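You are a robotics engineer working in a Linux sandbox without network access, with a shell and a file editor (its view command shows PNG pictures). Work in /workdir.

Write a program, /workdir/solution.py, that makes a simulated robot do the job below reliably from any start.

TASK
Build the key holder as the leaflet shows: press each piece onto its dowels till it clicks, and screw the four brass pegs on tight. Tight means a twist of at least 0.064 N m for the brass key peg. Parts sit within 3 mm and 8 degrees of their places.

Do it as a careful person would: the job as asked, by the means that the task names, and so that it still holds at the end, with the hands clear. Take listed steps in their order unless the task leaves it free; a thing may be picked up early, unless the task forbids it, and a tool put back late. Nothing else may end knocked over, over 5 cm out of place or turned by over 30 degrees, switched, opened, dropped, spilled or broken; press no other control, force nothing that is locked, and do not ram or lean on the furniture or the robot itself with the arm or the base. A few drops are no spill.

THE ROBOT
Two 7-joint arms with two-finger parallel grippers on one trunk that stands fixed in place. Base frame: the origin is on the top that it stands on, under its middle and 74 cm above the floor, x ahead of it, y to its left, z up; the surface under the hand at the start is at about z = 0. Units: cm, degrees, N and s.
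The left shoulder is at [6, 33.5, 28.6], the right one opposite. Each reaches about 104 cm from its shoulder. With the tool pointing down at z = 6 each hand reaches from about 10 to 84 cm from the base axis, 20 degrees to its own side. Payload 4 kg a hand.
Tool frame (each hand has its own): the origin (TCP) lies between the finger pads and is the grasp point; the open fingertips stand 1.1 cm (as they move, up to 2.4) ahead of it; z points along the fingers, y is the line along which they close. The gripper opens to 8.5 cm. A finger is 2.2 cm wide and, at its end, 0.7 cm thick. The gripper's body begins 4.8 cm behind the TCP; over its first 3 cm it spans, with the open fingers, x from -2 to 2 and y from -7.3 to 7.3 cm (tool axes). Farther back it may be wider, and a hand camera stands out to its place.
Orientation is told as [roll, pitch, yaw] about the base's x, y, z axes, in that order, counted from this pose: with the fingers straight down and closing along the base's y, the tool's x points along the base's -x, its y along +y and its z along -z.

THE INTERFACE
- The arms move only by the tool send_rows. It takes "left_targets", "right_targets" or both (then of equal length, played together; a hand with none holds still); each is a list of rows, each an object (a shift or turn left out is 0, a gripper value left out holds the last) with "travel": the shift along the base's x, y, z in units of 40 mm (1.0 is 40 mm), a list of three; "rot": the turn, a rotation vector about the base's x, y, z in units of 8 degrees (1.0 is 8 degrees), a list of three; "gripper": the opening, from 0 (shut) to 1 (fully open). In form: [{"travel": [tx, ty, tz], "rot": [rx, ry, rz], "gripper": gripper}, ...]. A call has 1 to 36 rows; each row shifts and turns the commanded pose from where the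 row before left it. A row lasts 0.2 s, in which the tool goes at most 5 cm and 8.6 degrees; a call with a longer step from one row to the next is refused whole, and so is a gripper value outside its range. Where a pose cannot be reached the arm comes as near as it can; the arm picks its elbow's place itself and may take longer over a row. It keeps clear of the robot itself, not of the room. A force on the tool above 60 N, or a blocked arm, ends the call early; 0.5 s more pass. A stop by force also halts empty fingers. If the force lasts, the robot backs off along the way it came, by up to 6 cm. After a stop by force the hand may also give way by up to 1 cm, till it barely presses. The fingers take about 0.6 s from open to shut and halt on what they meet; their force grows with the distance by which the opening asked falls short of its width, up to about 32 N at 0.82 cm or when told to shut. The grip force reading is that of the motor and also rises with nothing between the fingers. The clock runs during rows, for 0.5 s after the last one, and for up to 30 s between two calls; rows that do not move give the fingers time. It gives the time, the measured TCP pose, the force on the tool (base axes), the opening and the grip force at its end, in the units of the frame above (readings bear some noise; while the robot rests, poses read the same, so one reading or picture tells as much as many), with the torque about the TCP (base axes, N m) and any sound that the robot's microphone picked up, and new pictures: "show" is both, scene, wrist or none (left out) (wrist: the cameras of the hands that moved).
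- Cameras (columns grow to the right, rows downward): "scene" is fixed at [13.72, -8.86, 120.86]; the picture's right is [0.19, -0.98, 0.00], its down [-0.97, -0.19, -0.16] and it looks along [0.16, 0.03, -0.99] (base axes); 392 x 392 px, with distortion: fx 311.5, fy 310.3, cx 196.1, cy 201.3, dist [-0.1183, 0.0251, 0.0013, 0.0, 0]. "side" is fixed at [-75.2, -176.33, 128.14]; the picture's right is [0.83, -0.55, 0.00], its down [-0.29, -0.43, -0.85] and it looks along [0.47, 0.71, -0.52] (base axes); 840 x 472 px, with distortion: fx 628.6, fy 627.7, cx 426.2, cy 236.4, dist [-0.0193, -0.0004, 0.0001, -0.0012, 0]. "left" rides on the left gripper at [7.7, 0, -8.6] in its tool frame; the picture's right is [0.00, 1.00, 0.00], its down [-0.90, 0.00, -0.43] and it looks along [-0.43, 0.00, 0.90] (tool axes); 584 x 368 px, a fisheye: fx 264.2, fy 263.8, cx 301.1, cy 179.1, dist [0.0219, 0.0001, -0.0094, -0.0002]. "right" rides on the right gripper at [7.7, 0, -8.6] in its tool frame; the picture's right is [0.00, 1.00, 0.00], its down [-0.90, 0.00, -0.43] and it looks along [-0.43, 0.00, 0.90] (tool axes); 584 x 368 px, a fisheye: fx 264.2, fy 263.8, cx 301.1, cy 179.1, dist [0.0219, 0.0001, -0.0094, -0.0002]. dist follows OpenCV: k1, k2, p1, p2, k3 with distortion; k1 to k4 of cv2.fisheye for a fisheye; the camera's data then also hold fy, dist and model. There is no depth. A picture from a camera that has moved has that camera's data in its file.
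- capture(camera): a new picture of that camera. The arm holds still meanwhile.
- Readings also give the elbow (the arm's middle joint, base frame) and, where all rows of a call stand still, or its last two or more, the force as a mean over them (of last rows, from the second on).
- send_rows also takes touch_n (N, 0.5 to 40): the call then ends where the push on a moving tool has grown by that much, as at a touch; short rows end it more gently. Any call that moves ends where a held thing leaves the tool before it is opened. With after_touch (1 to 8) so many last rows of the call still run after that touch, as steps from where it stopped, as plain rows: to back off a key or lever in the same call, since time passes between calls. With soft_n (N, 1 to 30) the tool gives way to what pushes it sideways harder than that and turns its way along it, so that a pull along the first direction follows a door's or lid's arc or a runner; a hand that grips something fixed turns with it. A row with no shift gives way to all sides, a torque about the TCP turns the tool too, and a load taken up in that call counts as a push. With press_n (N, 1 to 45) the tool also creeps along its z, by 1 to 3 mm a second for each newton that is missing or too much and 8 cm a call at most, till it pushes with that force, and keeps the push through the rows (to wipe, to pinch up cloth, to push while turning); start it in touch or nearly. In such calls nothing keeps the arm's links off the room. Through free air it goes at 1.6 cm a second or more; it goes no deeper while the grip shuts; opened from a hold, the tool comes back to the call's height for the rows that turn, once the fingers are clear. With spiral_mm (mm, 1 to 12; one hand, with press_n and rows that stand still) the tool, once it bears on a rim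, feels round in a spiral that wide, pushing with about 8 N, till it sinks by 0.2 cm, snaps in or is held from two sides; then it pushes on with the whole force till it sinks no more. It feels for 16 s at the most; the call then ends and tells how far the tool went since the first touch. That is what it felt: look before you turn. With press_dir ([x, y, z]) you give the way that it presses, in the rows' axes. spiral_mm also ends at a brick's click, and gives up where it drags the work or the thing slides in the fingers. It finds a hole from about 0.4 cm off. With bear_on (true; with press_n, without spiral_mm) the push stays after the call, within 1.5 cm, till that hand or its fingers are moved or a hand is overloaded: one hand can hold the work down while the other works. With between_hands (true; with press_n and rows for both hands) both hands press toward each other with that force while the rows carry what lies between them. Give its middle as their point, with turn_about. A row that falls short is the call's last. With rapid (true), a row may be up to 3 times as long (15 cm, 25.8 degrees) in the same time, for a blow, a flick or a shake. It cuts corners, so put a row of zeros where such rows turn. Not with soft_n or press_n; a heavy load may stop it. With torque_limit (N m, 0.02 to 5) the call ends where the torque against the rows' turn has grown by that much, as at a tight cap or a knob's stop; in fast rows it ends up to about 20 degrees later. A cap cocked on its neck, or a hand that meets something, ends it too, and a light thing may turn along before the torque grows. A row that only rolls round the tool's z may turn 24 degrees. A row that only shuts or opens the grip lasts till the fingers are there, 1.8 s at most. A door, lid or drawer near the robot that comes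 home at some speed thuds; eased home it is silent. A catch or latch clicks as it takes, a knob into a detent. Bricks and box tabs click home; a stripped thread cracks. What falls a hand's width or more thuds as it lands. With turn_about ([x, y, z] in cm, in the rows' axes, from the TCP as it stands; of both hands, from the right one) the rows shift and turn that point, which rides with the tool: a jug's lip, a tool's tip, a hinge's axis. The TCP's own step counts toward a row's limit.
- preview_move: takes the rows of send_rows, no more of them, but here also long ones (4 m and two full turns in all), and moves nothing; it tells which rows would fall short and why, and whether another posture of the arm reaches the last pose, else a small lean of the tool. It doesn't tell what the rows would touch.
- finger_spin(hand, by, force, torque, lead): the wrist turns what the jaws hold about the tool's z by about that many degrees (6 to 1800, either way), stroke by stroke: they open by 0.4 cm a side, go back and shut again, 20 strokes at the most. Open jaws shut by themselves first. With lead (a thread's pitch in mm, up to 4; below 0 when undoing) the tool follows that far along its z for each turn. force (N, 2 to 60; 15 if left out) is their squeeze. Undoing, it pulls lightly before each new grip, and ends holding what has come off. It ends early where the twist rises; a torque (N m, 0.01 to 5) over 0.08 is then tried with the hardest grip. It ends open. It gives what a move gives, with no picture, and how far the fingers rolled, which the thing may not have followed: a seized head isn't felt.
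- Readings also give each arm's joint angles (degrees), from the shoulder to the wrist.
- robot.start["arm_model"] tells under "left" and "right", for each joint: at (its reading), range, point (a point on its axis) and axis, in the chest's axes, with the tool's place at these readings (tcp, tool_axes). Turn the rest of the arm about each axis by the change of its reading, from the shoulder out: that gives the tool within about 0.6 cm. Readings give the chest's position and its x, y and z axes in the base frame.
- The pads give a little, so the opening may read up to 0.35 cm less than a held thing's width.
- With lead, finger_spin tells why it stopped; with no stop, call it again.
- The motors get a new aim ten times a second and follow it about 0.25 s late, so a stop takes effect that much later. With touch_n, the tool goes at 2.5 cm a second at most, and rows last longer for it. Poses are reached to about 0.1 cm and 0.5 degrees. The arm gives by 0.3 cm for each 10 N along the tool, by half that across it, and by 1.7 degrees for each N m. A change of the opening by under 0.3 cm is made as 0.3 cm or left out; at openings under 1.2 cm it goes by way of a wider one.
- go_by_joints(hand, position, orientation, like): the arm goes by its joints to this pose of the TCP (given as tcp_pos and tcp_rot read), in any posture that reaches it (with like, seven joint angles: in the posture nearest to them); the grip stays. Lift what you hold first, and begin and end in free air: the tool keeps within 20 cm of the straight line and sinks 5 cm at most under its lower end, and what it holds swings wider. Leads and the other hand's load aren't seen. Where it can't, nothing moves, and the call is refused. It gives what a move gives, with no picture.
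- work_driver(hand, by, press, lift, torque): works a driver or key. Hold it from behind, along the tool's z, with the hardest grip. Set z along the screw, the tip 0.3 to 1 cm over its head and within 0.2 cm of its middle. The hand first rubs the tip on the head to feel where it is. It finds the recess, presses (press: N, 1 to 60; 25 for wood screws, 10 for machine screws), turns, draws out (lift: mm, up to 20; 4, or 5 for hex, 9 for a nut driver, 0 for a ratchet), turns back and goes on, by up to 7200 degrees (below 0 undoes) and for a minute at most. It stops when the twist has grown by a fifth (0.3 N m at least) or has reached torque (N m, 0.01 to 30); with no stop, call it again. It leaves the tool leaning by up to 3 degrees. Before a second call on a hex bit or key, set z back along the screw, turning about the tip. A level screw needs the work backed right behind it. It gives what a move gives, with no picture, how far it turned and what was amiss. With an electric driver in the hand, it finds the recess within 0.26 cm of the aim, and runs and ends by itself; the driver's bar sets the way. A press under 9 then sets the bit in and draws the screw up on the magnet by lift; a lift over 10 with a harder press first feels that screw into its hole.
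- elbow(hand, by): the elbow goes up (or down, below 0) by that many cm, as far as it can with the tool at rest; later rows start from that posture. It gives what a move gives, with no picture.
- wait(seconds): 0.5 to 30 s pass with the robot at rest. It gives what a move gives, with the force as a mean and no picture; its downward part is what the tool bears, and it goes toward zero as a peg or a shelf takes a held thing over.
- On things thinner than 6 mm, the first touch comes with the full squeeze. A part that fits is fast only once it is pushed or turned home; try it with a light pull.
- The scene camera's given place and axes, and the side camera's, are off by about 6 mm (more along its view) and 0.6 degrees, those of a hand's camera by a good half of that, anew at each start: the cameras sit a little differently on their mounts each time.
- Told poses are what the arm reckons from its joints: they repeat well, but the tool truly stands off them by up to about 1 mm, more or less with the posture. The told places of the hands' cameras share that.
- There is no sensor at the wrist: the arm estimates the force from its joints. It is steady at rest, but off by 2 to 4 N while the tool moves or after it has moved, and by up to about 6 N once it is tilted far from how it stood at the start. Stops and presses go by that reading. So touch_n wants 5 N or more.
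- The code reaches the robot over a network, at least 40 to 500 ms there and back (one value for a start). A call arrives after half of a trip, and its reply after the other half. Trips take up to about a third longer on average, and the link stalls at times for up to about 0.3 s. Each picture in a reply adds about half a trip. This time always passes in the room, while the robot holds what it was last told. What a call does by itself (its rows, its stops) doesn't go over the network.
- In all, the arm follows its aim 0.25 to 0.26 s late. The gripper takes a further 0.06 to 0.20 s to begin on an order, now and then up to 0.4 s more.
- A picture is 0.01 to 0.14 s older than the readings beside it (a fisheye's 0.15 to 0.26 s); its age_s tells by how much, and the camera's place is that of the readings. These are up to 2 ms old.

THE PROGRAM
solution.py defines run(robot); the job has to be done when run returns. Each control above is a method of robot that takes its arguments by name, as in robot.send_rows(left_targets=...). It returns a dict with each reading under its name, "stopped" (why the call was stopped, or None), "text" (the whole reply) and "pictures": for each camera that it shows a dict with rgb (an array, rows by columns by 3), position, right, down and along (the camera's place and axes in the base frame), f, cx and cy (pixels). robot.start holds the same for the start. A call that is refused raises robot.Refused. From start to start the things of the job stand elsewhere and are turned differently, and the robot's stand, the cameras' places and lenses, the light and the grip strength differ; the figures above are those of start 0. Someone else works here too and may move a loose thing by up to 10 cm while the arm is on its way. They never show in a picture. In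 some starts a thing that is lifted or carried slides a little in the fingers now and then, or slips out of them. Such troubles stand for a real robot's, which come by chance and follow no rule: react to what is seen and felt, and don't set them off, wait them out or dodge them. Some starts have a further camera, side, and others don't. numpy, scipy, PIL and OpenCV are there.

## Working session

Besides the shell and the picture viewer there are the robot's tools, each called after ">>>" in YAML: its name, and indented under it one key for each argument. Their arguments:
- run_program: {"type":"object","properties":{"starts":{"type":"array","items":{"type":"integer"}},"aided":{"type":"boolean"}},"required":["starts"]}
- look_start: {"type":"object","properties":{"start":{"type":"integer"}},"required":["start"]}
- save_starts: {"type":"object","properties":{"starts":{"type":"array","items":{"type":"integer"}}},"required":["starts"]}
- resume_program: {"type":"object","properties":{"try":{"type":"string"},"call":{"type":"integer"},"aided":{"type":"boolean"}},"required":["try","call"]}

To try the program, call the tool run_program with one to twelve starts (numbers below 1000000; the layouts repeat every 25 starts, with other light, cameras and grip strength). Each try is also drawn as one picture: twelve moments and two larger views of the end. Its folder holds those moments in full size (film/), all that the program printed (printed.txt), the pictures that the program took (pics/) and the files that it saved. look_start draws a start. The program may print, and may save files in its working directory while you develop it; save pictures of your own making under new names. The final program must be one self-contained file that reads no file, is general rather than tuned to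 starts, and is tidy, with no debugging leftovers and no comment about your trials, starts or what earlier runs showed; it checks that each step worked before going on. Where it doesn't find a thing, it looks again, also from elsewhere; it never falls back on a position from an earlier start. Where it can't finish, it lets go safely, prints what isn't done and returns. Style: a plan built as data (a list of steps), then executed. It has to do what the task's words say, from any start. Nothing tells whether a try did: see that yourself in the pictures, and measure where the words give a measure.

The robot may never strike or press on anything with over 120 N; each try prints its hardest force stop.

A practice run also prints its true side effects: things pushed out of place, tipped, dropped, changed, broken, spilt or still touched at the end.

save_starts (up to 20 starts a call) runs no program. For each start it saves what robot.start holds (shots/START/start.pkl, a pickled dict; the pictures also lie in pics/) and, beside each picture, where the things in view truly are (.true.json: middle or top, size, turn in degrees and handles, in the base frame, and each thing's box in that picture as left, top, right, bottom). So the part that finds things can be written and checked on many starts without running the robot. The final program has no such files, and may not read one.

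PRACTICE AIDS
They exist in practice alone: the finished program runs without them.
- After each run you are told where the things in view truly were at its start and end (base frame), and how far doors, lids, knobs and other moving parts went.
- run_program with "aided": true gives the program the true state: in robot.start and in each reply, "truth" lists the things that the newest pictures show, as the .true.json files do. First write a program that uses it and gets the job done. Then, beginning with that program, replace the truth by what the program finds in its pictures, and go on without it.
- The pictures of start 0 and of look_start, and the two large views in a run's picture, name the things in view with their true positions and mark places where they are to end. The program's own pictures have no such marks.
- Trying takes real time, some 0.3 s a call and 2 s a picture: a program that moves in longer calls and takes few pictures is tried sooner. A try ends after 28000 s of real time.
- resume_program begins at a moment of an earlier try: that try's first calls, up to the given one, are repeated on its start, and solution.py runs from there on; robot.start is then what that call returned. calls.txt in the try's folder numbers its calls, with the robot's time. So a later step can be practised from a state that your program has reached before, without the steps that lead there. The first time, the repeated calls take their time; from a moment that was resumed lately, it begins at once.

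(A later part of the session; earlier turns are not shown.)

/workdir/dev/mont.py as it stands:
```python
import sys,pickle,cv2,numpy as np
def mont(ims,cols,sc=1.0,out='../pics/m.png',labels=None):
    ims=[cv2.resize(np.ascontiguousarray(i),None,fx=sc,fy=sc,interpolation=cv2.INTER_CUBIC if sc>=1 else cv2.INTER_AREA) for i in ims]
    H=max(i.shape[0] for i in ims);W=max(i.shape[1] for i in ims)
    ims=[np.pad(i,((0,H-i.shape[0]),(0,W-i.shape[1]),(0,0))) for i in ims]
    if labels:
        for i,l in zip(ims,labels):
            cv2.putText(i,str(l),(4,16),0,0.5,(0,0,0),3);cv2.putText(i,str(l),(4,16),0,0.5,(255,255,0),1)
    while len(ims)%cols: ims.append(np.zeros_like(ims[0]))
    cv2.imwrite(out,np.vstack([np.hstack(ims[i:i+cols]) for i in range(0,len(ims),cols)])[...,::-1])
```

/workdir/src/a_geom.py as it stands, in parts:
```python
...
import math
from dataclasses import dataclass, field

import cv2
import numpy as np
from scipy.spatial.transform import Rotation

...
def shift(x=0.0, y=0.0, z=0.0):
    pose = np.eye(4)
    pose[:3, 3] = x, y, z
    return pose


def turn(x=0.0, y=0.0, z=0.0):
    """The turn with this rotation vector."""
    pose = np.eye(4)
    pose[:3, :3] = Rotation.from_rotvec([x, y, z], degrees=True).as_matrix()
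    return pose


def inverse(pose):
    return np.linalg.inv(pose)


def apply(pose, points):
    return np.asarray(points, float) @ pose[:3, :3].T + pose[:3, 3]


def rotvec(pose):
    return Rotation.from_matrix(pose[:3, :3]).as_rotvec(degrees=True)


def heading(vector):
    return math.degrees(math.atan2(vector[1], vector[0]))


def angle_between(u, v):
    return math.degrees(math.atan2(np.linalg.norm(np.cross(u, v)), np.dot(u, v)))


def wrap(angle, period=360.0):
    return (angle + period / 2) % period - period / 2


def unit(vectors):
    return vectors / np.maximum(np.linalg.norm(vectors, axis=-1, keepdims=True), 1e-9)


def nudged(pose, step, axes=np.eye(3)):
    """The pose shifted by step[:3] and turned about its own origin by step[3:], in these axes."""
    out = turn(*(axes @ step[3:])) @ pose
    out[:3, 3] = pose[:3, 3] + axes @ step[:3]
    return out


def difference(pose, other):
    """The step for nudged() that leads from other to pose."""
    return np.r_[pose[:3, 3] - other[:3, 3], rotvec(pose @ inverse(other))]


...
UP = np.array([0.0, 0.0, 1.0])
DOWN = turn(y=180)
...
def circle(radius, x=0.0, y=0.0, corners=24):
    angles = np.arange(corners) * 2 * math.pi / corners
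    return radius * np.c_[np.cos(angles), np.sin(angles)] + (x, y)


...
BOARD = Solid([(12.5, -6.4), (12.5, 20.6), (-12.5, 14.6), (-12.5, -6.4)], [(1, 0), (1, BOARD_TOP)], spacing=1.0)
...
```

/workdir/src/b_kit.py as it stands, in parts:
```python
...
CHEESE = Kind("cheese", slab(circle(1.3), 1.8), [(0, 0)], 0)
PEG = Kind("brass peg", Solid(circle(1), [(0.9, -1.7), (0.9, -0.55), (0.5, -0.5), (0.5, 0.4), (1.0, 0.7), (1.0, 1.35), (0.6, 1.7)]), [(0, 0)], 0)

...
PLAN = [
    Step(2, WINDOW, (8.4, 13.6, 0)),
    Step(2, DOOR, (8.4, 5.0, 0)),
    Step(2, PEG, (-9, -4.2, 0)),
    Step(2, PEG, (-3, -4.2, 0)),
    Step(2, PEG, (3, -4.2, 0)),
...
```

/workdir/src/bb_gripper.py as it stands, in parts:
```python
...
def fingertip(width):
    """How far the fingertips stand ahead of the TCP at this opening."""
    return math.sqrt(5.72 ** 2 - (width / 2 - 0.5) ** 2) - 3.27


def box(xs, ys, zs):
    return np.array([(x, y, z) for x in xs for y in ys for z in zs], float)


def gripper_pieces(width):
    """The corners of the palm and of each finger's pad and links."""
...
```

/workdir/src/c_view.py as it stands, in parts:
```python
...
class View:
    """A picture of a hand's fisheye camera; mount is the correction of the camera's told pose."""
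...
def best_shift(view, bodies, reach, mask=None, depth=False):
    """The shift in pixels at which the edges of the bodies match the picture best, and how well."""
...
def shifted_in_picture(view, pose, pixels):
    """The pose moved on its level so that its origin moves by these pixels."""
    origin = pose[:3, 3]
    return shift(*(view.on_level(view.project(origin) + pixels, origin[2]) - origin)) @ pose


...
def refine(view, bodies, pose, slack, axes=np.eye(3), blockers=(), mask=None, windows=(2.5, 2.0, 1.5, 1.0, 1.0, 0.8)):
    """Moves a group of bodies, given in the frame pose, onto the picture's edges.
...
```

View /workdir/pics/m.png

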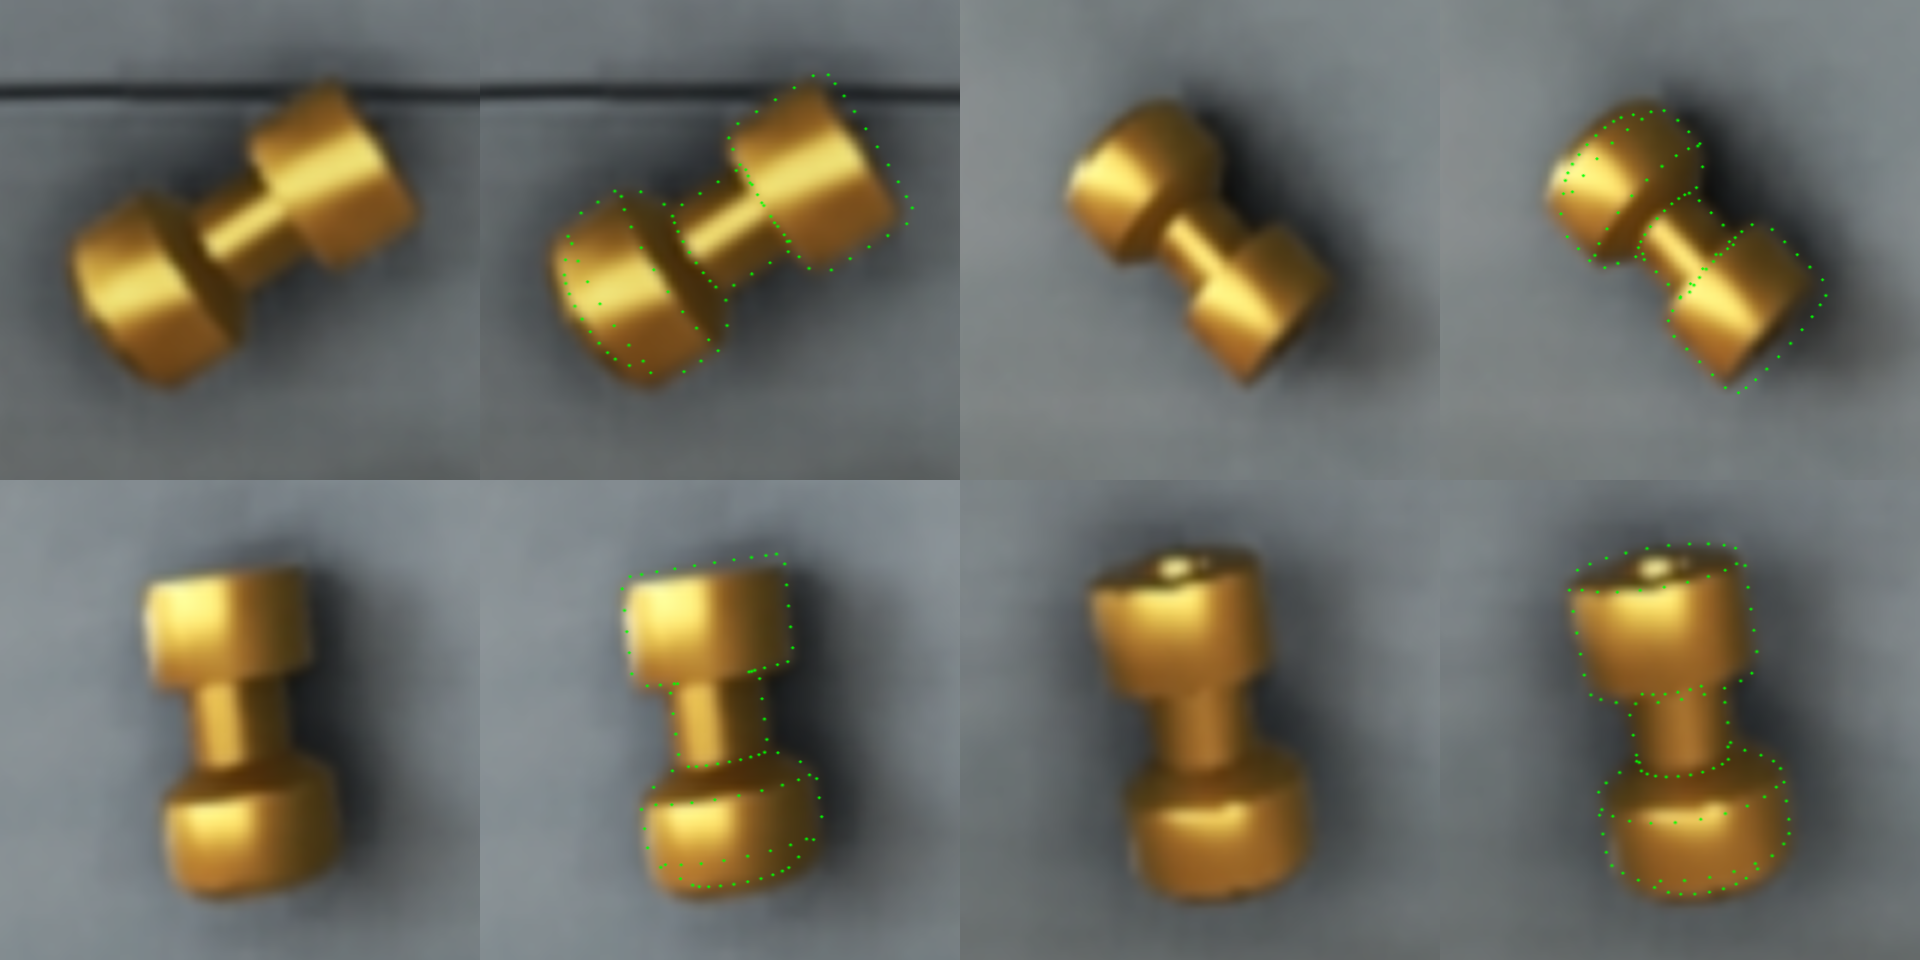

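```bash
cd /workdir; python - <<'EOF'
s=open('src/b_kit.py').read()
s=s.replace("[(0.9, -1.7), (0.9, -0.55), (0.5, -0.5), (0.5, 0.4), (1.0, 0.7), (1.0, 1.35), (0.6, 1.7)]","[(0.9, -1.7), (0.9, -0.7), (0.5, -0.68), (0.5, 0.3), (1.0, 0.7), (0.95, 1.45), (0.55, 1.7)]")
open('src/b_kit.py','w').write(s)
s=open('src/a_geom.py').read()
s=s.replace("from dataclasses import dataclass, field\n","from dataclasses import dataclass, field\nfrom functools import lru_cache\n").replace("from scipy.spatial.transform","from scipy.spatial import ConvexHull\nfrom scipy.spatial.transform")
open('src/a_geom.py','w').write(s)
EOF
cat >> src/bb_gripper.py <<'EOF'


def drum(radius, low, high, x=0.0, y=0.0):
    return np.array([(*corner, z) for corner in circle(radius, x, y, 12) for z in (low, high)])


def filled(corners, spacing):
    """Points on the surface of the convex body with these corners."""
    points = []
    for a, b, c in corners[ConvexHull(corners).simplices]:
        count = math.ceil(max(np.linalg.norm([b - a, c - a, c - b], axis=1)) / spacing)
        shares = np.array([(i, j) for i in range(count + 1) for j in range(count + 1 - i)]) / count
        points.append(a + shares @ np.array([b - a, c - a]))
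    points = np.concatenate([corners, *points])
    first = np.unique(np.round(points / (0.7 * spacing)), axis=0, return_index=True)[1]
    return np.r_[corners, points[first]]


WRIST = np.concatenate([filled(piece, 1.5) for piece in (
    drum(3.8, -14, -6.4), drum(4.7, -35, -14), box((3, 10), (-2.3, 2.3), (-13, -8)), box((3, 7.5), (-4.7, 4.7), (-18, -13)))])


@lru_cache(maxsize=None)
def hand_shape(width):
    """Points on the fingers, the camera and the wrist."""
    pieces = gripper_pieces(width)
    return np.concatenate([WRIST, *(filled(piece, 0.4 if piece[:, 2].min() > -3 else 1.0) for piece in pieces)])


class Hull:
    """A convex obstacle."""

    def __init__(self, corners):
        self.planes = np.unique(np.round(ConvexHull(corners).equations, 4), axis=0)
        self.low, self.high = corners.min(axis=0), corners.max(axis=0)


def clearance(points, hulls, enough=2.0):
    """The least gap between the points and the obstacles, as far as it is below enough."""
    least, low, high = enough, points.min(axis=0), points.max(axis=0)
    for hull in hulls:
        if (low < hull.high + enough).all() and (high > hull.low - enough).all():
            near = points[((points > hull.low - enough) & (points < hull.high + enough)).all(axis=1)]
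            if len(near):
                least = min(least, (near @ hull.planes[:, :3].T + hull.planes[:, 3]).max(axis=1).min())
    return least
EOF
cat > src/d_hand.py <<'EOF'


# ---------------------------------------------------------------------------------------------
# The arms
# ---------------------------------------------------------------------------------------------

class Setback(Exception):
    """Something did not go as meant; the step can be tried anew."""


def line(start, goal, step=3.0, swing=8.0):
    """The poses on the straight way from start to goal."""
    change = difference(goal, start)
    count = max(1, math.ceil(np.linalg.norm(change[:3]) / step), math.ceil(np.linalg.norm(change[3:]) / swing))
    return [nudged(start, change * (k + 1) / count) for k in range(count)]


def rows_through(start, poses):
    steps = [difference(pose, before) for before, pose in zip([start, *poses], poses)]
    return [{"travel": (step[:3] / 4).tolist(), "rot": (step[3:] / 8).tolist()} for step in steps]


class Link:
    """The robot and its latest readings."""

    def __init__(self, robot):
        self.robot = robot
        self.reading = robot.start

    def call(self, control, **arguments):
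        try:
            reply = getattr(self.robot, control)(**arguments)
        except self.robot.Refused as refusal:
            raise Setback(f"{control} was refused: {refusal}") from refusal
        if "left_tcp_pos" in reply:
            self.reading = reply
        return reply


class Hand:
    """One arm. It moves in polar coordinates round its shoulder, in which no joint winds up."""
    UPPER_ARM, FOREARM, WRIST = 42.1, 31.4, 31.0
    OPEN = 8.5

    def __init__(self, link, name):
        self.link, self.name = link, name
        self.side = 1 if name == "left" else -1
        x, y, _ = link.reading["arm_model"][name]["point"][0]
        self.shoulder = np.array(link.reading["chest position"]) + (x, y, 0)
        self.mount = np.eye(4)

    def read(self, what):
        return self.link.reading[f"{self.name}_{what}"]

    @property
    def pose(self):
        pose = shift(*self.read("tcp_pos"))
        pose[:3, :3] = Rotation.from_euler("xyz", self.read("tcp_rot"), degrees=True).as_matrix()
        return pose @ DOWN

    @property
    def width(self):
        return self.read("width")

    def polar(self, pose):
        """Bearing, radius, height, the tool's twist from the bearing, and its lean."""
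        offset = pose[:3, 3] - self.shoulder
        bearing = heading(offset)
        local = turn(z=-bearing) @ pose
        lean = unit(np.cross(-UP, local[:3, 2])) * angle_between(-UP, local[:3, 2])
        twist = self.side * heading(-(turn(*-lean) @ local)[:3, 0]) % 360
        return np.array([bearing, math.hypot(*offset[:2]), pose[2, 3], twist, lean[0], lean[1]])

    def from_polar(self, bearing, radius, z, twist, lean_x=0.0, lean_y=0.0):
        return (shift(*self.shoulder[:2], z) @ turn(z=bearing) @ shift(radius)
                @ turn(lean_x, lean_y) @ turn(z=self.side * twist) @ DOWN)

    def present_polar(self):
        place = self.polar(self.pose)
        expected = 180 - self.read("joint angles")[6]
        place[3] = expected + wrap(place[3] - expected)
        return place

    def arc(self, start, goal):
        """The poses on the way between two places in polar coordinates."""
        probes = [self.from_polar(*place) for place in np.linspace(start, goal, 7)]
        steps = np.array([difference(b, a) for a, b in zip(probes, probes[1:])])
        longest = max(np.linalg.norm(steps[:, :3], axis=1).max() / 4.0, np.linalg.norm(steps[:, 3:], axis=1).max() / 8.0)
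        return [self.from_polar(*place) for place in np.linspace(start, goal, math.ceil(6 * longest) + 1)[1:]]

    def elbow_at(self, pose):
        """About where the elbow will be, or None if the pose is out of reach."""
        wrist = apply(pose, (0, 0, -self.WRIST))
        span = np.linalg.norm(wrist - self.shoulder)
        if not 25.3 < span < 72.6:
            return None
        along = (wrist - self.shoulder) / span
        up = unit(UP - along * along[2])
        swivel = math.radians(12 + 0.22 * (180 - self.polar(pose)[3]))
        out = up * math.cos(swivel) + self.side * np.cross(up, along) * math.sin(swivel)
        ahead = (span ** 2 + self.UPPER_ARM ** 2 - self.FOREARM ** 2) / (2 * span)
        elbow = self.shoulder + along * ahead + out * math.sqrt(self.UPPER_ARM ** 2 - ahead ** 2)
        return elbow if angle_between(wrist - elbow, pose[:3, 2]) < 112 else None

    def can_follow(self, poses):
        poses = poses[(len(poses) - 1) % 3::3][:36]
        reply = self.link.call("preview_move", **{f"{self.name}_targets": rows_through(self.pose, poses)})
        return "every row is in reach" in reply["text"]

    def play(self, rows, **options):
        """Plays rows until they end or are stopped, and gives the last reply."""
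        for first in range(0, len(rows), 36):
            reply = self.link.call("send_rows", **{f"{self.name}_targets": rows[first:first + 36]}, **options)
            if reply["stopped"]:
                break
        return reply

    def follow(self, poses, opening=None, rest=0, **options):
        rows = rows_through(self.pose, poses) + [{}] * rest
        if opening is not None:
            rows[0] = {**rows[0], "gripper": min(1.0, opening / self.OPEN)}
        return self.play(rows, **options)

    def move(self, goal, step=3.0, swing=8.0, **options):
        return self.follow(line(self.pose, goal, step, swing), **options)

    def settle(self, goal, gap=0.04, angle=0.25):
        """Goes to a pose close by and takes out what the joints' friction leaves."""
        for _ in range(4):
            miss = difference(goal, self.pose)
            if np.linalg.norm(miss[:3]) < gap and np.linalg.norm(miss[3:]) < angle:
                break
            self.move(goal, 1.0, 4.0, rest=1)

    def grip(self, opening):
        self.play([{"gripper": min(1.0, opening / self.OPEN)}, {}])

    def look(self):
        return View(self.link.call("capture", camera=self.name)["pictures"][self.name], self.pose, self.width, self.mount)
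EOF
cat > dev/build.sh <<'EOF'
#!/bin/bash
# usage: build.sh files...  -> solution.py
cat "$@" > /workdir/solution.py && python -m py_compile /workdir/solution.py && wc -l /workdir/solution.py
EOF
chmod +x dev/build.sh
cat > dev/x_log.py <<'EOF'


import pickle, time
np.set_printoptions(precision=2, suppress=True, linewidth=170)
LOG = []; CALLS = []; TAG = ['']
_call = Link.call
def _logged(self, control, **a):
    r = _call(self, control, **a)
    CALLS.append((TAG[0], control, a, {k: v for k, v in r.items() if k not in ('pictures',)}))
    if control == 'capture':
        LOG.append((TAG[0], r['pictures'][a['camera']], {**{k: v for k, v in self.reading.items() if k != 'pictures'}, 'truth': r.get('truth'), 'camera': a['camera']}))
    return r
Link.call = _logged
def save():
    pickle.dump(LOG, open('log.pkl', 'wb')); pickle.dump(CALLS, open('calls.pkl', 'wb'))
def extra(l):
    return [x[:220] for x in l['text'].split('\n') if not x.startswith(('left_', 'right_', 'chest', 'time', 'left joints', 'right joints', 'truth'))]
def sh(h, tag):
    l = h.link.reading
    print(tag, 't%.0f' % l['time'], h.read('tcp_pos'), h.read('tcp_rot'), 'F', h.read('force'), 'M', h.read('moment'), 'w', h.width, 'q', np.round(h.read('joint angles')).astype(int).tolist(), extra(l))
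MR0 = shift(-0.028, 0.089, -0.735) @ turn(0.054, -0.277, -0.143); ML0 = shift(0.263, -0.197, 0.007) @ turn(0.084, 0.268, 0.311)
B0 = shift(25.6, -4.1, 0) @ turn(z=-90)
EOF
cat > dev/e5.py <<'EOF'


def go(h, goal, z=9, **kw):
    a = h.pose.copy(); a[2, 3] = max(a[2, 3], z); b = goal.copy(); b[2, 3] = max(b[2, 3], z)
    pa = h.present_polar(); pa[2] = a[2, 3]
    path = line(h.pose, a) + h.arc(pa, h.polar(b)) + line(b, goal)
    ok = h.can_follow(path)
    if not ok: print('PREVIEW', CALLS[-1][3]['text'][:300])
    r = h.follow(path, rest=2, **kw)
    if r['stopped']: print('STOP', r['stopped'])
    return ok
def lean_grip(C, yaw, lean, width, low=0.25):
    R = turn(z=yaw) @ DOWN @ turn(y=-lean)
    tip = fingertip(width); s, c = abs(math.sin(math.radians(lean))), math.cos(math.radians(lean))
    corner = np.array([-1.1 * np.sign(lean), 0, tip])
    h = C[2] - low
    a = min(h * c / max(s, 1e-6), 2.2 / c - h * s / c); b = h * s / c
    mid = apply(R, corner) + UP * h + unit(apply(R, (np.sign(lean), 0, 0)) * (1, 1, 0)) * (a - b) / 2
    return shift(*(C - mid)) @ R
def run(robot):
    link = Link(robot); R, L = Hand(link, 'right'), Hand(link, 'left'); R.mount, L.mount = MR0, ML0
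    pegs = [t for t in robot.start['truth'] if 'peg' in t['name']]
    pegs = list({tuple(t['centre']): t for t in pegs}.values())
    go(L, L.from_polar(0, 32, 28, 170))
    try:
        for i, t in enumerate(pegs):
            P = shift(t['centre'][0], t['centre'][1], 0.95) @ turn(z=t['yaw']) @ turn(y=-88)
            C = apply(P, (0, 0, 1.05)); lp = [-25, -30, -20, -25][i]
            G = lean_grip(C, t['yaw'], lp, 2.0)
            print('peg', i, t['centre'], t['yaw'], 'polar', R.polar(G), 'cam z', apply(G, (7.7, 0, -8.6)))
            TAG[0] = 'pre'; go(R, shift(z=3) @ G, opening=4.5); R.look(); R.move(G, 1.0, rest=1); R.settle(G, 0.08, 0.6)
            R.grip(0); sh(R, 'grip'); TAG[0] = 'grip'; R.look()
            held = inverse(R.pose) @ P
            spot = [(45, -31), (30, -35), (36, -36), (50, -40)][i]
            best = []
            for yaw in range(0, 360, 30):
                T = shift(*spot, 1.7) @ turn(z=yaw) @ inverse(held)
                p = R.polar(T); e = R.elbow_at(T)
                a = shift(z=6) @ R.pose; pa = R.present_polar(); pa[2] += 6
                ok = R.can_follow(line(R.pose, a) + R.arc(pa, R.polar(shift(z=5) @ T)) + [T])
                best.append((int(p[3]), e is not None, ok))
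                if ok and e is not None and (len(best) == 1 or 'T0' not in locals() or T0 is None or abs(p[3] - [90, 180, 120, 60][i]) < abs(R.polar(T0)[3] - [90, 180, 120, 60][i])): T0 = T
            print(sorted(best))
            T, T0 = T0, None
            go(R, shift(z=1.0) @ T, z=9); sh(R, 'over'); TAG[0] = 'over'; R.look()
            R.move(shift(z=-0.3) @ T, 0.15, touch_n=5); sh(R, 'down %.2f' % T[2, 3])
            R.grip(4.0); R.move(shift(z=5) @ R.pose, 1.5, rest=2); TAG[0] = 'set'; R.look()
            S = shift(*spot, 1.7)
            G = shift(*spot, 1.9 + fingertip(2.0)) @ turn(z=-150) @ DOWN
            go(R, shift(z=2.5) @ G, z=9); TAG[0] = 'stand'; v = R.look()
            d, s = best_shift(v, [(PEG.solid, S)], 20); f = refine(v, [(PEG.solid, np.eye(4))], shifted_in_picture(v, S, d), (.3, .3, .02, .1, .1, .1))
            print('stands', f.pose[:3, 3], f.support, [(x['centre'], x['tilt']) for x in LOG[-1][2]['truth'] if 'peg' in x['name'] and math.dist(x['centre'][:2], spot) < 4])
            G[:2, 3] = f.pose[:2, 3]
            R.move(G, 1.0, rest=1); R.settle(G); R.grip(0); sh(R, 'grip2'); TAG[0] = 'grip2'; R.look()
            held = inverse(R.pose) @ f.pose
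            seat = B0 @ PLAN[5 - i].seat
            T = seat @ turn(z=-60) @ inverse(held)
            T = nudged(T, np.r_[0, 0, 0, rotvec(turn(z=heading(-T[:3, 0])) @ DOWN @ inverse(T))])
            go(R, shift(z=1.5) @ T, z=11); R.settle(shift(z=1.3) @ T); TAG[0] = 'hover'; v = R.look()
            bodies = [(BOARD, np.eye(4))] + [p for s in PLAN for p in s.pins]
            fb = refine(v, bodies, B0, (.15, .15, .1, .2, .2, .3), blockers=[(PEG.solid, R.pose @ held)])
            fp = refine(v, [(PEG.solid, np.eye(4))], R.pose @ held, (.15, .15, .03, .5, .5, .1))
            off = (fb.pose @ PLAN[5 - i].seat)[:3, 3] - fp.pose[:3, 3]
            print('hover', fb.support, fp.support, fp.seen, difference(fb.pose, B0), difference(fp.pose, R.pose @ held), 'off', off, 'polar', R.polar(T))
            T = shift(*off) @ R.pose
            R.settle(shift(z=1.1) @ T); R.move(shift(z=-0.1) @ T, 0.08, touch_n=5); sh(R, 'touch seat z %.2f' % T[2, 3]); R.look()
            if i == 1:
                R.play([{}] * 6, press_n=8, spiral_mm=3); sh(R, 'spiral')
            for k in range(3):
                r = link.call('finger_spin', hand='right', by=[360, 1800, 1800, 1800][i] if k == 0 else 1800, force=20, torque=0.08, lead=1.0)
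                sh(R, 'spin'); print({k: v for k, v in r.items() if not k.startswith(('left', 'right', 'chest', 'truth', 'text'))})
                TAG[0] = 'spin'; R.look(); print([(x['centre'], x['tilt'], x['yaw']) for x in LOG[-1][2]['truth'] if 'peg' in x['name'] and math.dist(x['centre'][:2], T[:2, 3]) < 3])
                if r['stopped']: break
            R.move(shift(z=6) @ R.pose, rest=2); TAG[0] = 'after'; R.look()
        TAG[0] = 'side'
        go(R, shift(40, -12, 22) @ turn(z=-180) @ DOWN); go(L, shift(40, 12, 30) @ turn(x=-65) @ turn(z=180) @ DOWN, opening=8.5); L.look()
        go(R, shift(40, -12, 22) @ turn(z=-90) @ DOWN); L.look()
    finally:
        save()
EOF
dev/build.sh src/[a-d]*.py dev/x_log.py dev/e5.py; cd dev; python - <<'EOF'
exec(open('../solution.py').read())
for l in (-30,-20,0,30,60):
    G=lean_grip(np.array([0,0,1.]),0,l,2.0); print(l,G[:3,3],apply(G,(7.7,0,-8.6)),apply(G,hand_shape(2.0))[:,2].min(),apply(G,WRIST)[:,2].min(),len(hand_shape(2.0)))
EOF
```

```text
746 /workdir/solution.py
-30 [1.73 0.   1.8 ] [-0.63  0.   13.1 ] -0.8499999999999996 5.445363152363013 3081
-20 [0.97 0.   2.16] [-3.32  0.   12.87] -0.5024443153164708 6.869806372993499 3081
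0 [-0.    0.    2.68] [-7.7   0.   11.28] 0.25 9.078104948138458 3081
30 [-1.73  0.    1.8 ] [-12.7   0.    5.4] -0.8500000000000001 3.731003798418111 3081
60 [-3.09  0.    0.51] [-14.38   0.    -1.86] -4.148829507938039 -4.148829507938039 3081
```

```bash
cd /workdir; sed -i 's/turn(y=-lean)/turn(y=lean)/; s/corner = np.array(\[-1.1 \* np.sign(lean), 0, tip\])/sg = 1 if lean >= 0 else -1; corner = np.array([-1.1 * sg, 0, tip])/; s/(np.sign(lean), 0, 0)/(sg, 0, 0)/' dev/e5.py; dev/build.sh src/[a-d]*.py dev/x_log.py dev/e5.py; cd dev; python - <<'EOF'
exec(open('../solution.py').read())
for l in (-30,-20,0,30,60):
    G=lean_grip(np.array([0,0,1.]),0,l,2.0); print(l,G[:3,3],apply(inverse(G),(0,0,1)),apply(G,(7.7,0,-8.6)),apply(G,hand_shape(2.0))[:,2].min(),apply(G,WRIST)[:,2].min(),len(hand_shape(2.0)))
EOF
```

```text
746 /workdir/solution.py
-30 [-0.69  0.    2.9 ] [0.35 0.   2.  ] [-11.66   0.     6.5 ] 0.25 4.831003798418111 3081
-20 [-0.69  0.    2.91] [0.   0.   2.03] [-10.87   0.     8.36] 0.25 7.005233992948275 3081
0 [-0.    0.    2.68] [-0.    0.    1.68] [-7.7   0.   11.28] 0.25 9.078104948138458 3081
30 [0.69 0.   2.9 ] [-0.35  0.    2.  ] [-1.67  0.   14.2 ] 0.25 6.545363152363013 3081
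60 [1.12 0.   2.42] [-0.67  0.    1.68] [ 4.72  0.   13.39] 0.25 2.325783883851249 3081
```

>>> run_program:
  starts: [0]
  aided: true

```text
start 0: the program ran to its end; ended at 498 s after 224 calls; force stops 0; side effects: none; picture: runs/008_start0/film.png
truly, at the start (base frame, cm): miniature ledge middle [34.5, 15.8, 1.6], turned 18.0 degrees; miniature roof middle [35.5, -24.0, 2.0], turned -14.0 degrees; miniature shelf middle [56.2, 27.1, 0.7], turned 70.0 degrees; miniature stove middle [42.2, 26.1, 1.1], turned -71.0 degrees; miniature pot middle [16.2, 46.9, 1.0], turned 63.0 degrees; miniature mortar middle [19.3, 39.7, 1.1], turned 178.0 degrees; miniature pestle middle [25.0, 26.9, 0.9], turned -87.0 degrees; miniature door middle [46.0, 41.2, 0.8], turned 64.0 degrees; miniature window middle [29.5, -60.2, 0.8], turned -172.0 degrees; miniature water jar middle [59.4, -36.6, 1.0], turned 161.0 degrees; miniature cheese middle [17.6, -38.4, 0.9], turned 162.0 degrees; miniature sieve middle [46.3, -36.6, 0.8], turned -116.0 degrees; brass key peg middle [36.7, -39.7, 1.0], turned 125.0 degrees; brass key peg middle [45.0, -50.5, 1.0], turned 40.0 degrees; brass key peg middle [23.8, -33.5, 1.0], turned -179.0 degrees; brass key peg middle [31.4, -46.4, 1.0], turned -170.0 degrees
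truly, at the end (base frame, cm): miniature ledge middle [34.5, 15.8, 1.6], turned 18.0 degrees; miniature roof middle [35.5, -24.0, 2.0], turned -14.0 degrees; miniature shelf middle [56.2, 27.1, 0.7], turned 70.0 degrees; miniature stove middle [42.2, 26.1, 1.1], turned -71.0 degrees; miniature pot middle [16.2, 46.9, 1.0], turned 63.0 degrees; miniature mortar middle [19.3, 39.7, 1.1], turned 178.0 degrees; miniature pestle middle [25.0, 26.9, 0.9], turned -87.0 degrees; miniature door middle [46.0, 41.2, 0.8], turned 64.0 degrees; miniature window middle [29.5, -60.2, 0.8], turned -172.0 degrees; miniature water jar middle [59.4, -36.6, 1.0], turned 161.0 degrees; miniature cheese middle [17.6, -38.4, 0.9], turned 162.0 degrees; miniature sieve middle [46.3, -36.6, 0.8], turned -116.0 degrees; brass key peg middle [21.3, -13.0, 2.9], turned 130.0 degrees; brass key peg middle [32.9, -35.2, 1.0], turned -140.0 degrees; brass key peg middle [21.3, -1.0, 2.9], turned 102.0 degrees; brass key peg middle [21.3, 5.0, 2.9], turned 136.0 degrees
e twist at the wrist rose to the torque asked for', 'time': 359.2, 'fingers rolled': 32.0, 'strokes': 2, 'pictures': {}}
[([21.3, -1.1, 2.9], 0, 102.0)]
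peg 3 [31.4, -46.4, 1.0] -170.0 polar [-25.83  30.08   2.92 144.17 -14.64  20.27] cam z [ 43.52 -44.26   7.46]
grip t370 [33.05, -46.05, 2.94] [-0.1, -24.9, -170.3] F [0.3, 2.1, 1.7] M [-0.08, -0.1, 0.19] w 1.99 q [-4, 43, 17, 114, 0, 47, 28] []
[(20, False, False), (49, True, True), (78, True, True), (108, True, True), (139, True, True), (170, False, False), (202, False, False), (233, True, True), (263, True, True), (293, True, True), (322, False, False), (351, False, False)]
over t376 [50.9, -41.8, 4.42] [-0.2, 63.2, -60.3] F [-0.7, -0.5, 1.1] M [-0.27, -0.21, 0.05] w 1.99 q [-38, 83, -29, 44, -8, 108, 140] []
down 3.45 t378 [50.96, -41.71, 3.68] [-0.2, 63.3, -60.3] F [-0.1, 0.4, 2.2] M [-0.13, -0.15, 0.19] w 1.99 q [-38, 83, -28, 44, -8, 108, 141] ["stopped in row 9 (right hand): the force on the tool changed by as much as was asked; the commanded pose now lies on the row's line, as far along as the tool got"]
stands [ 49.96 -40.02   1.7 ] 0.6620282106735953 [([49.9, -40.0, 1.7], 0)]
grip2 t392 [50.05, -40.06, 4.44] [0.1, 0.2, -149.9] F [0.0, 0.2, 3.2] M [-0.03, -0.17, 0.26] w 1.99 q [-6, 39, 5, 106, -6, 35, 44] []
hover 0.8884384393917057 0.5718207803005282 0.7544108156918224 [ 0.11  0.05 -0.03  0.08  0.17 -0.06] [ 0.09  0.11  0.01  0.08 -0.16 -0.  ] off [ 0.12 -0.14 -1.26] polar [68.01 40.86  5.64  7.91 -0.   -0.  ]
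touch seat z 5.63 t409 [21.34, 4.82, 5.94] [0.0, -0.1, 60.0] F [0.8, -0.8, 1.7] M [0.11, 0.01, 0.28] w 1.99 q [39, 43, -43, 112, 44, 43, 132] ["stopped in row 13 (right hand): the force on the tool changed by as much as was asked; the commanded pose now lies on the row's line, as far along as the tool got"]
spin t473 [21.3, 4.92, 5.65] [-0.1, -1.0, 109.9] F [-1.0, 0.2, 0.8] M [-0.03, -0.23, 0.2] w 2.96 q [86, 36, 26, 114, -28, 35, -111] ['fingers rolled: 1030.0', 'strokes: 6']
{'stopped': None, 'time': 472.9, 'fingers rolled': 1030.0, 'strokes': 6, 'pictures': {}}
[([21.3, 5.0, 2.9], 0, 176.0)]
spin t486 [21.3, 4.92, 5.68] [-0.4, -0.2, 129.4] F [-0.6, 0.2, -0.4] M [-0.03, -0.13, 0.3] w 2.96 q [83, 36, 22, 114, -22, 34, -97] ['fingers rolled: 32.0', 'strokes: 2', 'stopped: the twist at the wrist rose to the torque asked for']
{'stopped': 'the twist at the wrist rose to the torque asked for', 'time': 486.2, 'fingers rolled': 32.0, 'strokes': 2, 'pictures': {}}
[([21.3, 5.0, 2.9], 0, 136.0)]
```

```bash
cd /workdir; cut -c1-420 runs/008_start0/printed.txt | head -60; cd dev; cat > t13.py <<'EOF'
from lib import *
L=pickle.load(open('../runs/008_start0/log.pkl','rb'))
print([(i,l[0]) for i,l in enumerate(L)])
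sel=[l for l in L if l[0]!='side'][:22]
mont([l[1]['rgb'][130:350,170:430] for l in sel],6,1.15,labels=[l[0] for l in sel])
mont([l[1]['rgb'] for l in L[-2:]],2,1.5,out='../pics/m2.png')
EOF
python t13.py
```

```text
peg 0 [36.7, -39.7, 1.0] 125.0 polar [-14.33  32.69   2.92 220.67  16.29  18.96] cam z [ 43.76 -49.78   7.46]
grip t17 [37.7, -41.04, 2.95] [0.0, -24.7, 124.9] F [0.7, 0.7, 1.5] M [-0.08, -0.01, 0.15] w 1.99 q [-35, 45, -14, 109, -4, 48, -29] []
[(2, False, False), (31, True, True), (60, True, True), (90, True, True), (120, True, True), (151, False, False), (183, False, False), (214, False, False), (245, True, True), (275, True, True), (305, True, True), (334, False, True)]
over t24 [44.93, -32.95, 4.41] [-0.5, 63.4, -90.6] F [-0.8, 1.0, 0.5] M [-0.27, -0.05, 0.14] w 1.99 q [-71, 89, -67, 97, 20, 58, 101] []
down 3.44 t26 [44.98, -32.96, 3.52] [0.3, 63.4, -89.9] F [0.0, 0.2, 1.0] M [-0.07, -0.06, 0.19] w 1.99 q [-71, 90, -66, 96, 20, 58, 102] ["stopped in row 9 (right hand): the force on the tool changed by as much as was asked; the commanded pose now lies on the row's line, as far along as the tool got"]
stands [ 45.06 -31.02   1.7 ] 0.6604023880407097 [([45.0, -31.0, 1.7], 0)]
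grip2 t40 [45.02, -31.07, 4.39] [-0.1, 0.4, -149.7] F [-0.3, 0.7, 1.3] M [0.1, -0.08, 0.2] w 1.95 q [-12, 37, -21, 116, 24, 30, 4] []
hover 0.7352888210775619 0.6147578459230614 0.7908869249491031 [ 0.03  0.07 -0.06  0.01  0.01  0.01] [ 0.13  0.16  0.01  0.06 -0.13 -0.  ] off [-0.1  -0.17 -1.45] polar [ 52.34  25.22   5.59 352.04   0.    -0.  ]
touch seat z 5.52 t56 [21.34, -13.13, 5.87] [0.0, 0.3, 60.4] F [-0.3, 1.1, 1.5] M [-0.01, -0.01, 0.16] w 1.95 q [59, 24, 9, 141, -13, 16, -158] ["stopped in row 12 (right hand): the force on the tool changed by as much as was asked; the commanded pose now lies on the row's line, as far along as the tool got"]
spin t87 [21.27, -13.01, 5.81] [0.5, 0.7, 60.6] F [-0.3, -1.3, 0.7] M [0.27, -0.07, 0.04] w 2.92 q [78, 26, 35, 141, -42, 23, -126] ['fingers rolled: 360.0', 'strokes: 3']
{'stopped': None, 'time': 87.4, 'fingers rolled': 360.0, 'strokes': 3, 'pictures': {}}
[([21.3, -12.9, 3.1], 0, 121.0)]
spin t152 [21.23, -13.01, 5.55] [1.0, 0.4, 132.1] F [-0.6, -0.3, 1.2] M [0.05, -0.12, 0.12] w 2.92 q [66, 25, 18, 141, -24, 18, -75] ['fingers rolled: 690.0', 'strokes: 6', 'stopped: the twist at the wrist rose to the torque asked for']
{'stopped': 'the twist at the wrist rose to the torque asked for', 'time': 151.9, 'fingers rolled': 690.0, 'strokes': 6, 'pictures': {}}
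[([21.2, -13.0, 2.9], 0, 130.0)]
peg 1 [45.0, -50.5, 1.0] 40.0 polar [-26.3   42.02   2.9  293.7   27.47 -12.06] cam z [ 35.27 -58.67   6.5 ]
grip t161 [43.61, -51.63, 2.94] [-0.2, -29.8, 40.2] F [-0.9, 1.2, 0.0] M [-0.15, -0.14, 0.11] w 1.99 q [-25, 46, 32, 120, -77, 54, -24] []
[(23, True, True), (51, True, True), (80, True, True), (110, True, True), (142, False, False), (174, False, False), (207, False, False), (238, True, False), (269, True, True), (299, True, True), (327, True, True), (355, True, True)]
STOP stopped in row 22 (right hand): the held thing left the tool; the commanded pose is now the measured one
over t167 [33.7, -39.8, 9.0] [-42.8, 29.3, 172.5] F [2.3, -0.3, 0.9] M [0.03, 0.32, 0.38] w 0.0 q [-54, 42, 11, 136, -63, 58, 130] ['stopped in row 22 (right hand): the held thing left the tool; the commanded pose is now the measured one']
down 3.56 t179 [28.84, -36.56, 3.04] [0.3, 58.5, -119.8] F [1.3, 0.4, 1.2] M [-0.14, 0.12, 0.27] w 0.0 q [-95, 68, -32, 135, -27, 27, 159] []
stands [ 31.51 -34.67   1.7 ] 0.34761298905302024 [([32.5, -34.7, 1.0], 86)]
grip2 t193 [31.4, -34.67, 4.44] [-0.4, -0.2, -150.0] F [-0.3, -0.6, 3.5] M [0.19, 0.03, 0.17] w 0.0 q [2, 27, 8, 141, -17, 13, 52] []
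STOP stopped in row 3 (right hand): the held thing left the tool; the commanded pose is now the measured one
hover 0.9388589554001828 0.4700642674291712 0.29999317702069833 [-0.04  0.04 -0.05  0.07  0.04 -0.11] [-0.02 -0.03 -0.    0.01  0.02 -0.  ] off [-0.03  0.1  -1.29] polar [ 59.16  30.22   5.64 359.16   0.    -0.  ]
touch seat z 5.59 t212 [21.54, -6.98, 5.47] [-0.2, 0.4, 60.0] F [-0.6, 0.5, 1.5] M [-0.05, -0.12, 0.31] w 0.0 q [97, 36, 52, 133, -53, 36, -123] []
spiral t230 [21.74, -6.71, 4.48] [0.1, 0.5, 60.0] F [-2.9, -0.1, 9.0] M [-0.04, -0.07, 0.14] w 0.0 q [94, 37, 50, 133, -55, 35, -121] ['the right tool went since the first touch: [0.21, 0.28, 0.0]']
spin t232 [21.74, -6.72, 4.49] [-0.1, 0.4, 60.1] F [-0.5, 0.2, 1.8] M [-0.04, -0.18, 0.14] w 0.0 q [95, 37, 50, 133, -55, 34, -121] ['fingers rolled: 0.0', 'strokes: 0', 'stopped: the jaws are shut, and hold nothing']
{'stopped': 'the jaws are shut, and hold nothing', 'time': 231.6, 'fingers rolled': 0.0, 'strokes': 0, 'pictures': {}}
[]
peg 2 [23.8, -33.5, 1.0] -179.0 polar [ -1.38  19.53   2.91 177.62  -0.83  19.98] cam z [ 35.7  -33.29   8.36]
grip t243 [25.55, -33.45, 2.91] [0.5, -19.9, -179.3] F [0.2, 0.5, 1.1] M [0.07, -0.15, 0.16] w 1.99 q [15, 36, 20, 135, -19, 32, 23] []
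[(23, True, True), (51, True, True), (81, True, True), (111, True, True), (142, False, False), (174, False, False), (206, False, False), (237, True, True), (268, True, True), (298, True, True), (326, True, True), (355, True, True)]
over t248 [35.01, -37.69, 4.51] [-0.2, 67.9, -120.6] F [0.4, 0.3, 2.0] M [-0.31, 0.11, 0.23] w 1.99 q [-95, 76, -41, 124, -20, 34, 145] []
down 3.52 t251 [35.05, -37.58, 3.57] [-0.2, 67.6, -120.5] F [0.5, 1.0, 2.2] M [-0.32, 0.19, 0.31] w 1.99 q [-94, 77, -40, 124, -20, 33, 146] ["stopped in row 9 (right hand): the force on the tool changed by as much as was asked; the commanded pose now lies on the row's line, as far along as the tool got"]
stands [ 36.03 -35.98   1.7 ] 0.6635232781746347 [([32.9, -35.2, 1.0], 86), ([36.0, -36.0, 1.7], 0)]
grip2 t265 [36.04, -35.98, 4.33] [0.0, -0.4, -149.7] F [0.5, 0.5, -0.2] M [-0.13, 0.03, 0.13] w 1.95 q [2, 30, 10, 133, -14, 19, 50] []
hover 0.9108470189415259 0.5283898156289651 0.8058712971699554 [ 0.02  0.07 -0.07  0.14 -0.01 -0.04] [ 0.02  0.12  0.01  0.12  0.09 -0.  ] off [ 0.03 -0.07 -1.39] polar [64.25 35.41  5.53  3.95 -0.   -0.  ]
touch seat z 5.46 t282 [21.36, -1.13, 5.86] [-0.3, -0.3, 60.4] F [-0.4, 1.1, 1.9] M [-0.03, 0.06, 0.21] w 1.95 q [39, 36, -35, 122, 39, 33, 138] ["stopped in row 12 (right hand): the force on the tool changed by as much as was asked; the commanded pose now lies on the row's line, as far along as the tool got"]
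spin t346 [21.36, -1.1, 5.5] [0.2, 0.5, 110.5] F [-1.1, 0.6, 0.7] M [-0.05, -0.14, 0.17] w 2.92 q [86, 33, 30, 123, -31, 31, -103] ['fingers rolled: 1030.0', 'strokes: 6']
{'stopped': None, 'time': 345.8, 'fingers rolled': 1030.0, 'strokes': 6, 'pictures': {}}
[([21.3, -1.1, 2.9], 0, 144.0)]
spin t359 [21.38, -1.08, 5.53] [0.5, 0.5, 129.0] F [-0.9, 0.1, -0.4] M [0.0, -0.17, 0.25] w 2.92 q [82, 32, 24, 123, -25, 30, -90] ['fingers rolled: 32.0', 'strokes: 2', 'stopped: the twist at the wrist rose to the torque asked for']
{'stopped': 'the twist at the wrist rose to the torque asked for', 'time': 359.2, 'fingers rolled': 32.0, 'strokes': 2, 'pictures': {}}
[([21.3, -1.1, 2.9], 0, 102.0)]
peg 3 [31.4, -46.4, 1.0] -170.0 polar [-25.83  30.08   2.92 144.17 -14.64  20.27] cam z [ 43.52 -44.26   7.46]
grip t370 [33.05, -46.05, 2.94] [-0.1, -24.9, -170.3] F [0.3, 2.1, 1.7] M [-0.08, -0.1, 0.19] w 1.99 q [-4, 43, 17, 114, 0, 47, 28] []
[(20, False, False), (49, True, True), (78, True, True), (108, True, True), (139, True, True), (170, False, False), (202, False, False), (233, True, True), (263, True, True), (293, True, True), (322, False, False), (351, False, False)]
over t376 [50.9, -41.8, 4.42] [-0.2, 63.2, -60.3] F [-0.7, -0.5, 1.1] M [-0.27, -0.21, 0.05] w 1.99 q [-38, 83, -29, 44, -8, 108, 140] []
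down 3.45 t378 [50.96, -41.71, 3.68] [-0.2, 63.3, -60.3] F [-0.1, 0.4, 2.2] M [-0.13, -0.15, 0.19] w 1.99 q [-38, 83, -28, 44, -8, 108, 141] ["stopped in row 9 (right hand): the force on the tool changed by as much as was asked; the commanded pose now lies on the row's line, as far along as the tool got"]
stands [ 49.96 -40.02   1.7 ] 0.6620282106735953 [([49.9, -40.0, 1.7], 0)]
grip2 t392 [50.05, -40.06, 4.44] [0.1, 0.2, -149.9] F [0.0, 0.2, 3.2] M [-0.03, -0.17, 0.26] w 1.99 q [-6, 39, 5, 106, -6, 35, 44] []
hover 0.8884384393917057 0.5718207803005282 0.7544108156918224 [ 0.11  0.05 -0.03  0.08  0.17 -0.06] [ 0.09  0.11  0.01  0.08 -0.16 -0.  ] off [ 0.12 -0.14 -1.26] polar [68.01 40.86  5.64  7.91 -0.   -0.  ]
touch seat z 5.63 t409 [21.34, 4.82, 5.94] [0.0, -0.1, 60.0] F [0.8, -0.8, 1.7] M [0.11, 0.01, 0.28] w 1.99 q [39, 43, -43, 112, 44, 43, 132] ["stopped in row 13 (right hand): the force on the tool changed by as much as was asked; the commanded pose now lies on the row's line, as far along as the tool got"]
spin t473 [21.3, 4.92, 5.65] [-0.1, -1.0, 109.9] F [-1.0, 0.2, 0.8] M [-0.03, -0.23, 0.2] w 2.96 q [86, 36, 26, 114, -28, 35, -111] ['fingers rolled: 1030.0', 'strokes: 6']
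{'stopped': None, 'time': 472.9, 'fingers rolled': 1030.0, 'strokes': 6, 'pictures': {}}
[([21.3, 5.0, 2.9], 0, 176.0)]
spin t486 [21.3, 4.92, 5.68] [-0.4, -0.2, 129.4] F [-0.6, 0.2, -0.4] M [-0.03, -0.13, 0.3] w 2.96 q [83, 36, 22, 114, -22, 34, -97] ['fingers rolled: 32.0', 'strokes: 2', 'stopped: the twist at the wrist rose to the torque asked for']
{'stopped': 'the twist at the wrist rose to the torque asked for', 'time': 486.2, 'fingers rolled': 32.0, 'strokes': 2, 'pictures': {}}
[([21.3, 5.0, 2.9], 0, 136.0)]
[(0, 'pre'), (1, 'grip'), (2, 'over'), (3, 'set'), (4, 'stand'), (5, 'grip2'), (6, 'hover'), (7, 'hover'), (8, 'spin'), (9, 'spin'), (10, 'after'), (11, 'pre'), (12, 'grip'), (13, 'over'), (14, 'set'), (15, 'stand'), (16, 'grip2'), (17, 'hover'), (18, 'hover'), (19, 'spin'), (20, 'after'), (21, 'pre'), (22, 'grip'), (23, 'over'), (24, 'set'), (25, 'stand'), (26, 'grip2'), (27, 'hover'), (28, 'hover'), (29, 'spin'), (30, 'spin'), (31, 'after'), (32, 'pre'), (33, 'grip'), (34, 'over'), (35, 'set'), (36, 'stand'), (37, 'grip2'), (38, 'hover'), (39, 'hover'), (40, 'spin'), (41, 'spin'), (42, 'after'), (43, 'side'), (44, 'side')]
```

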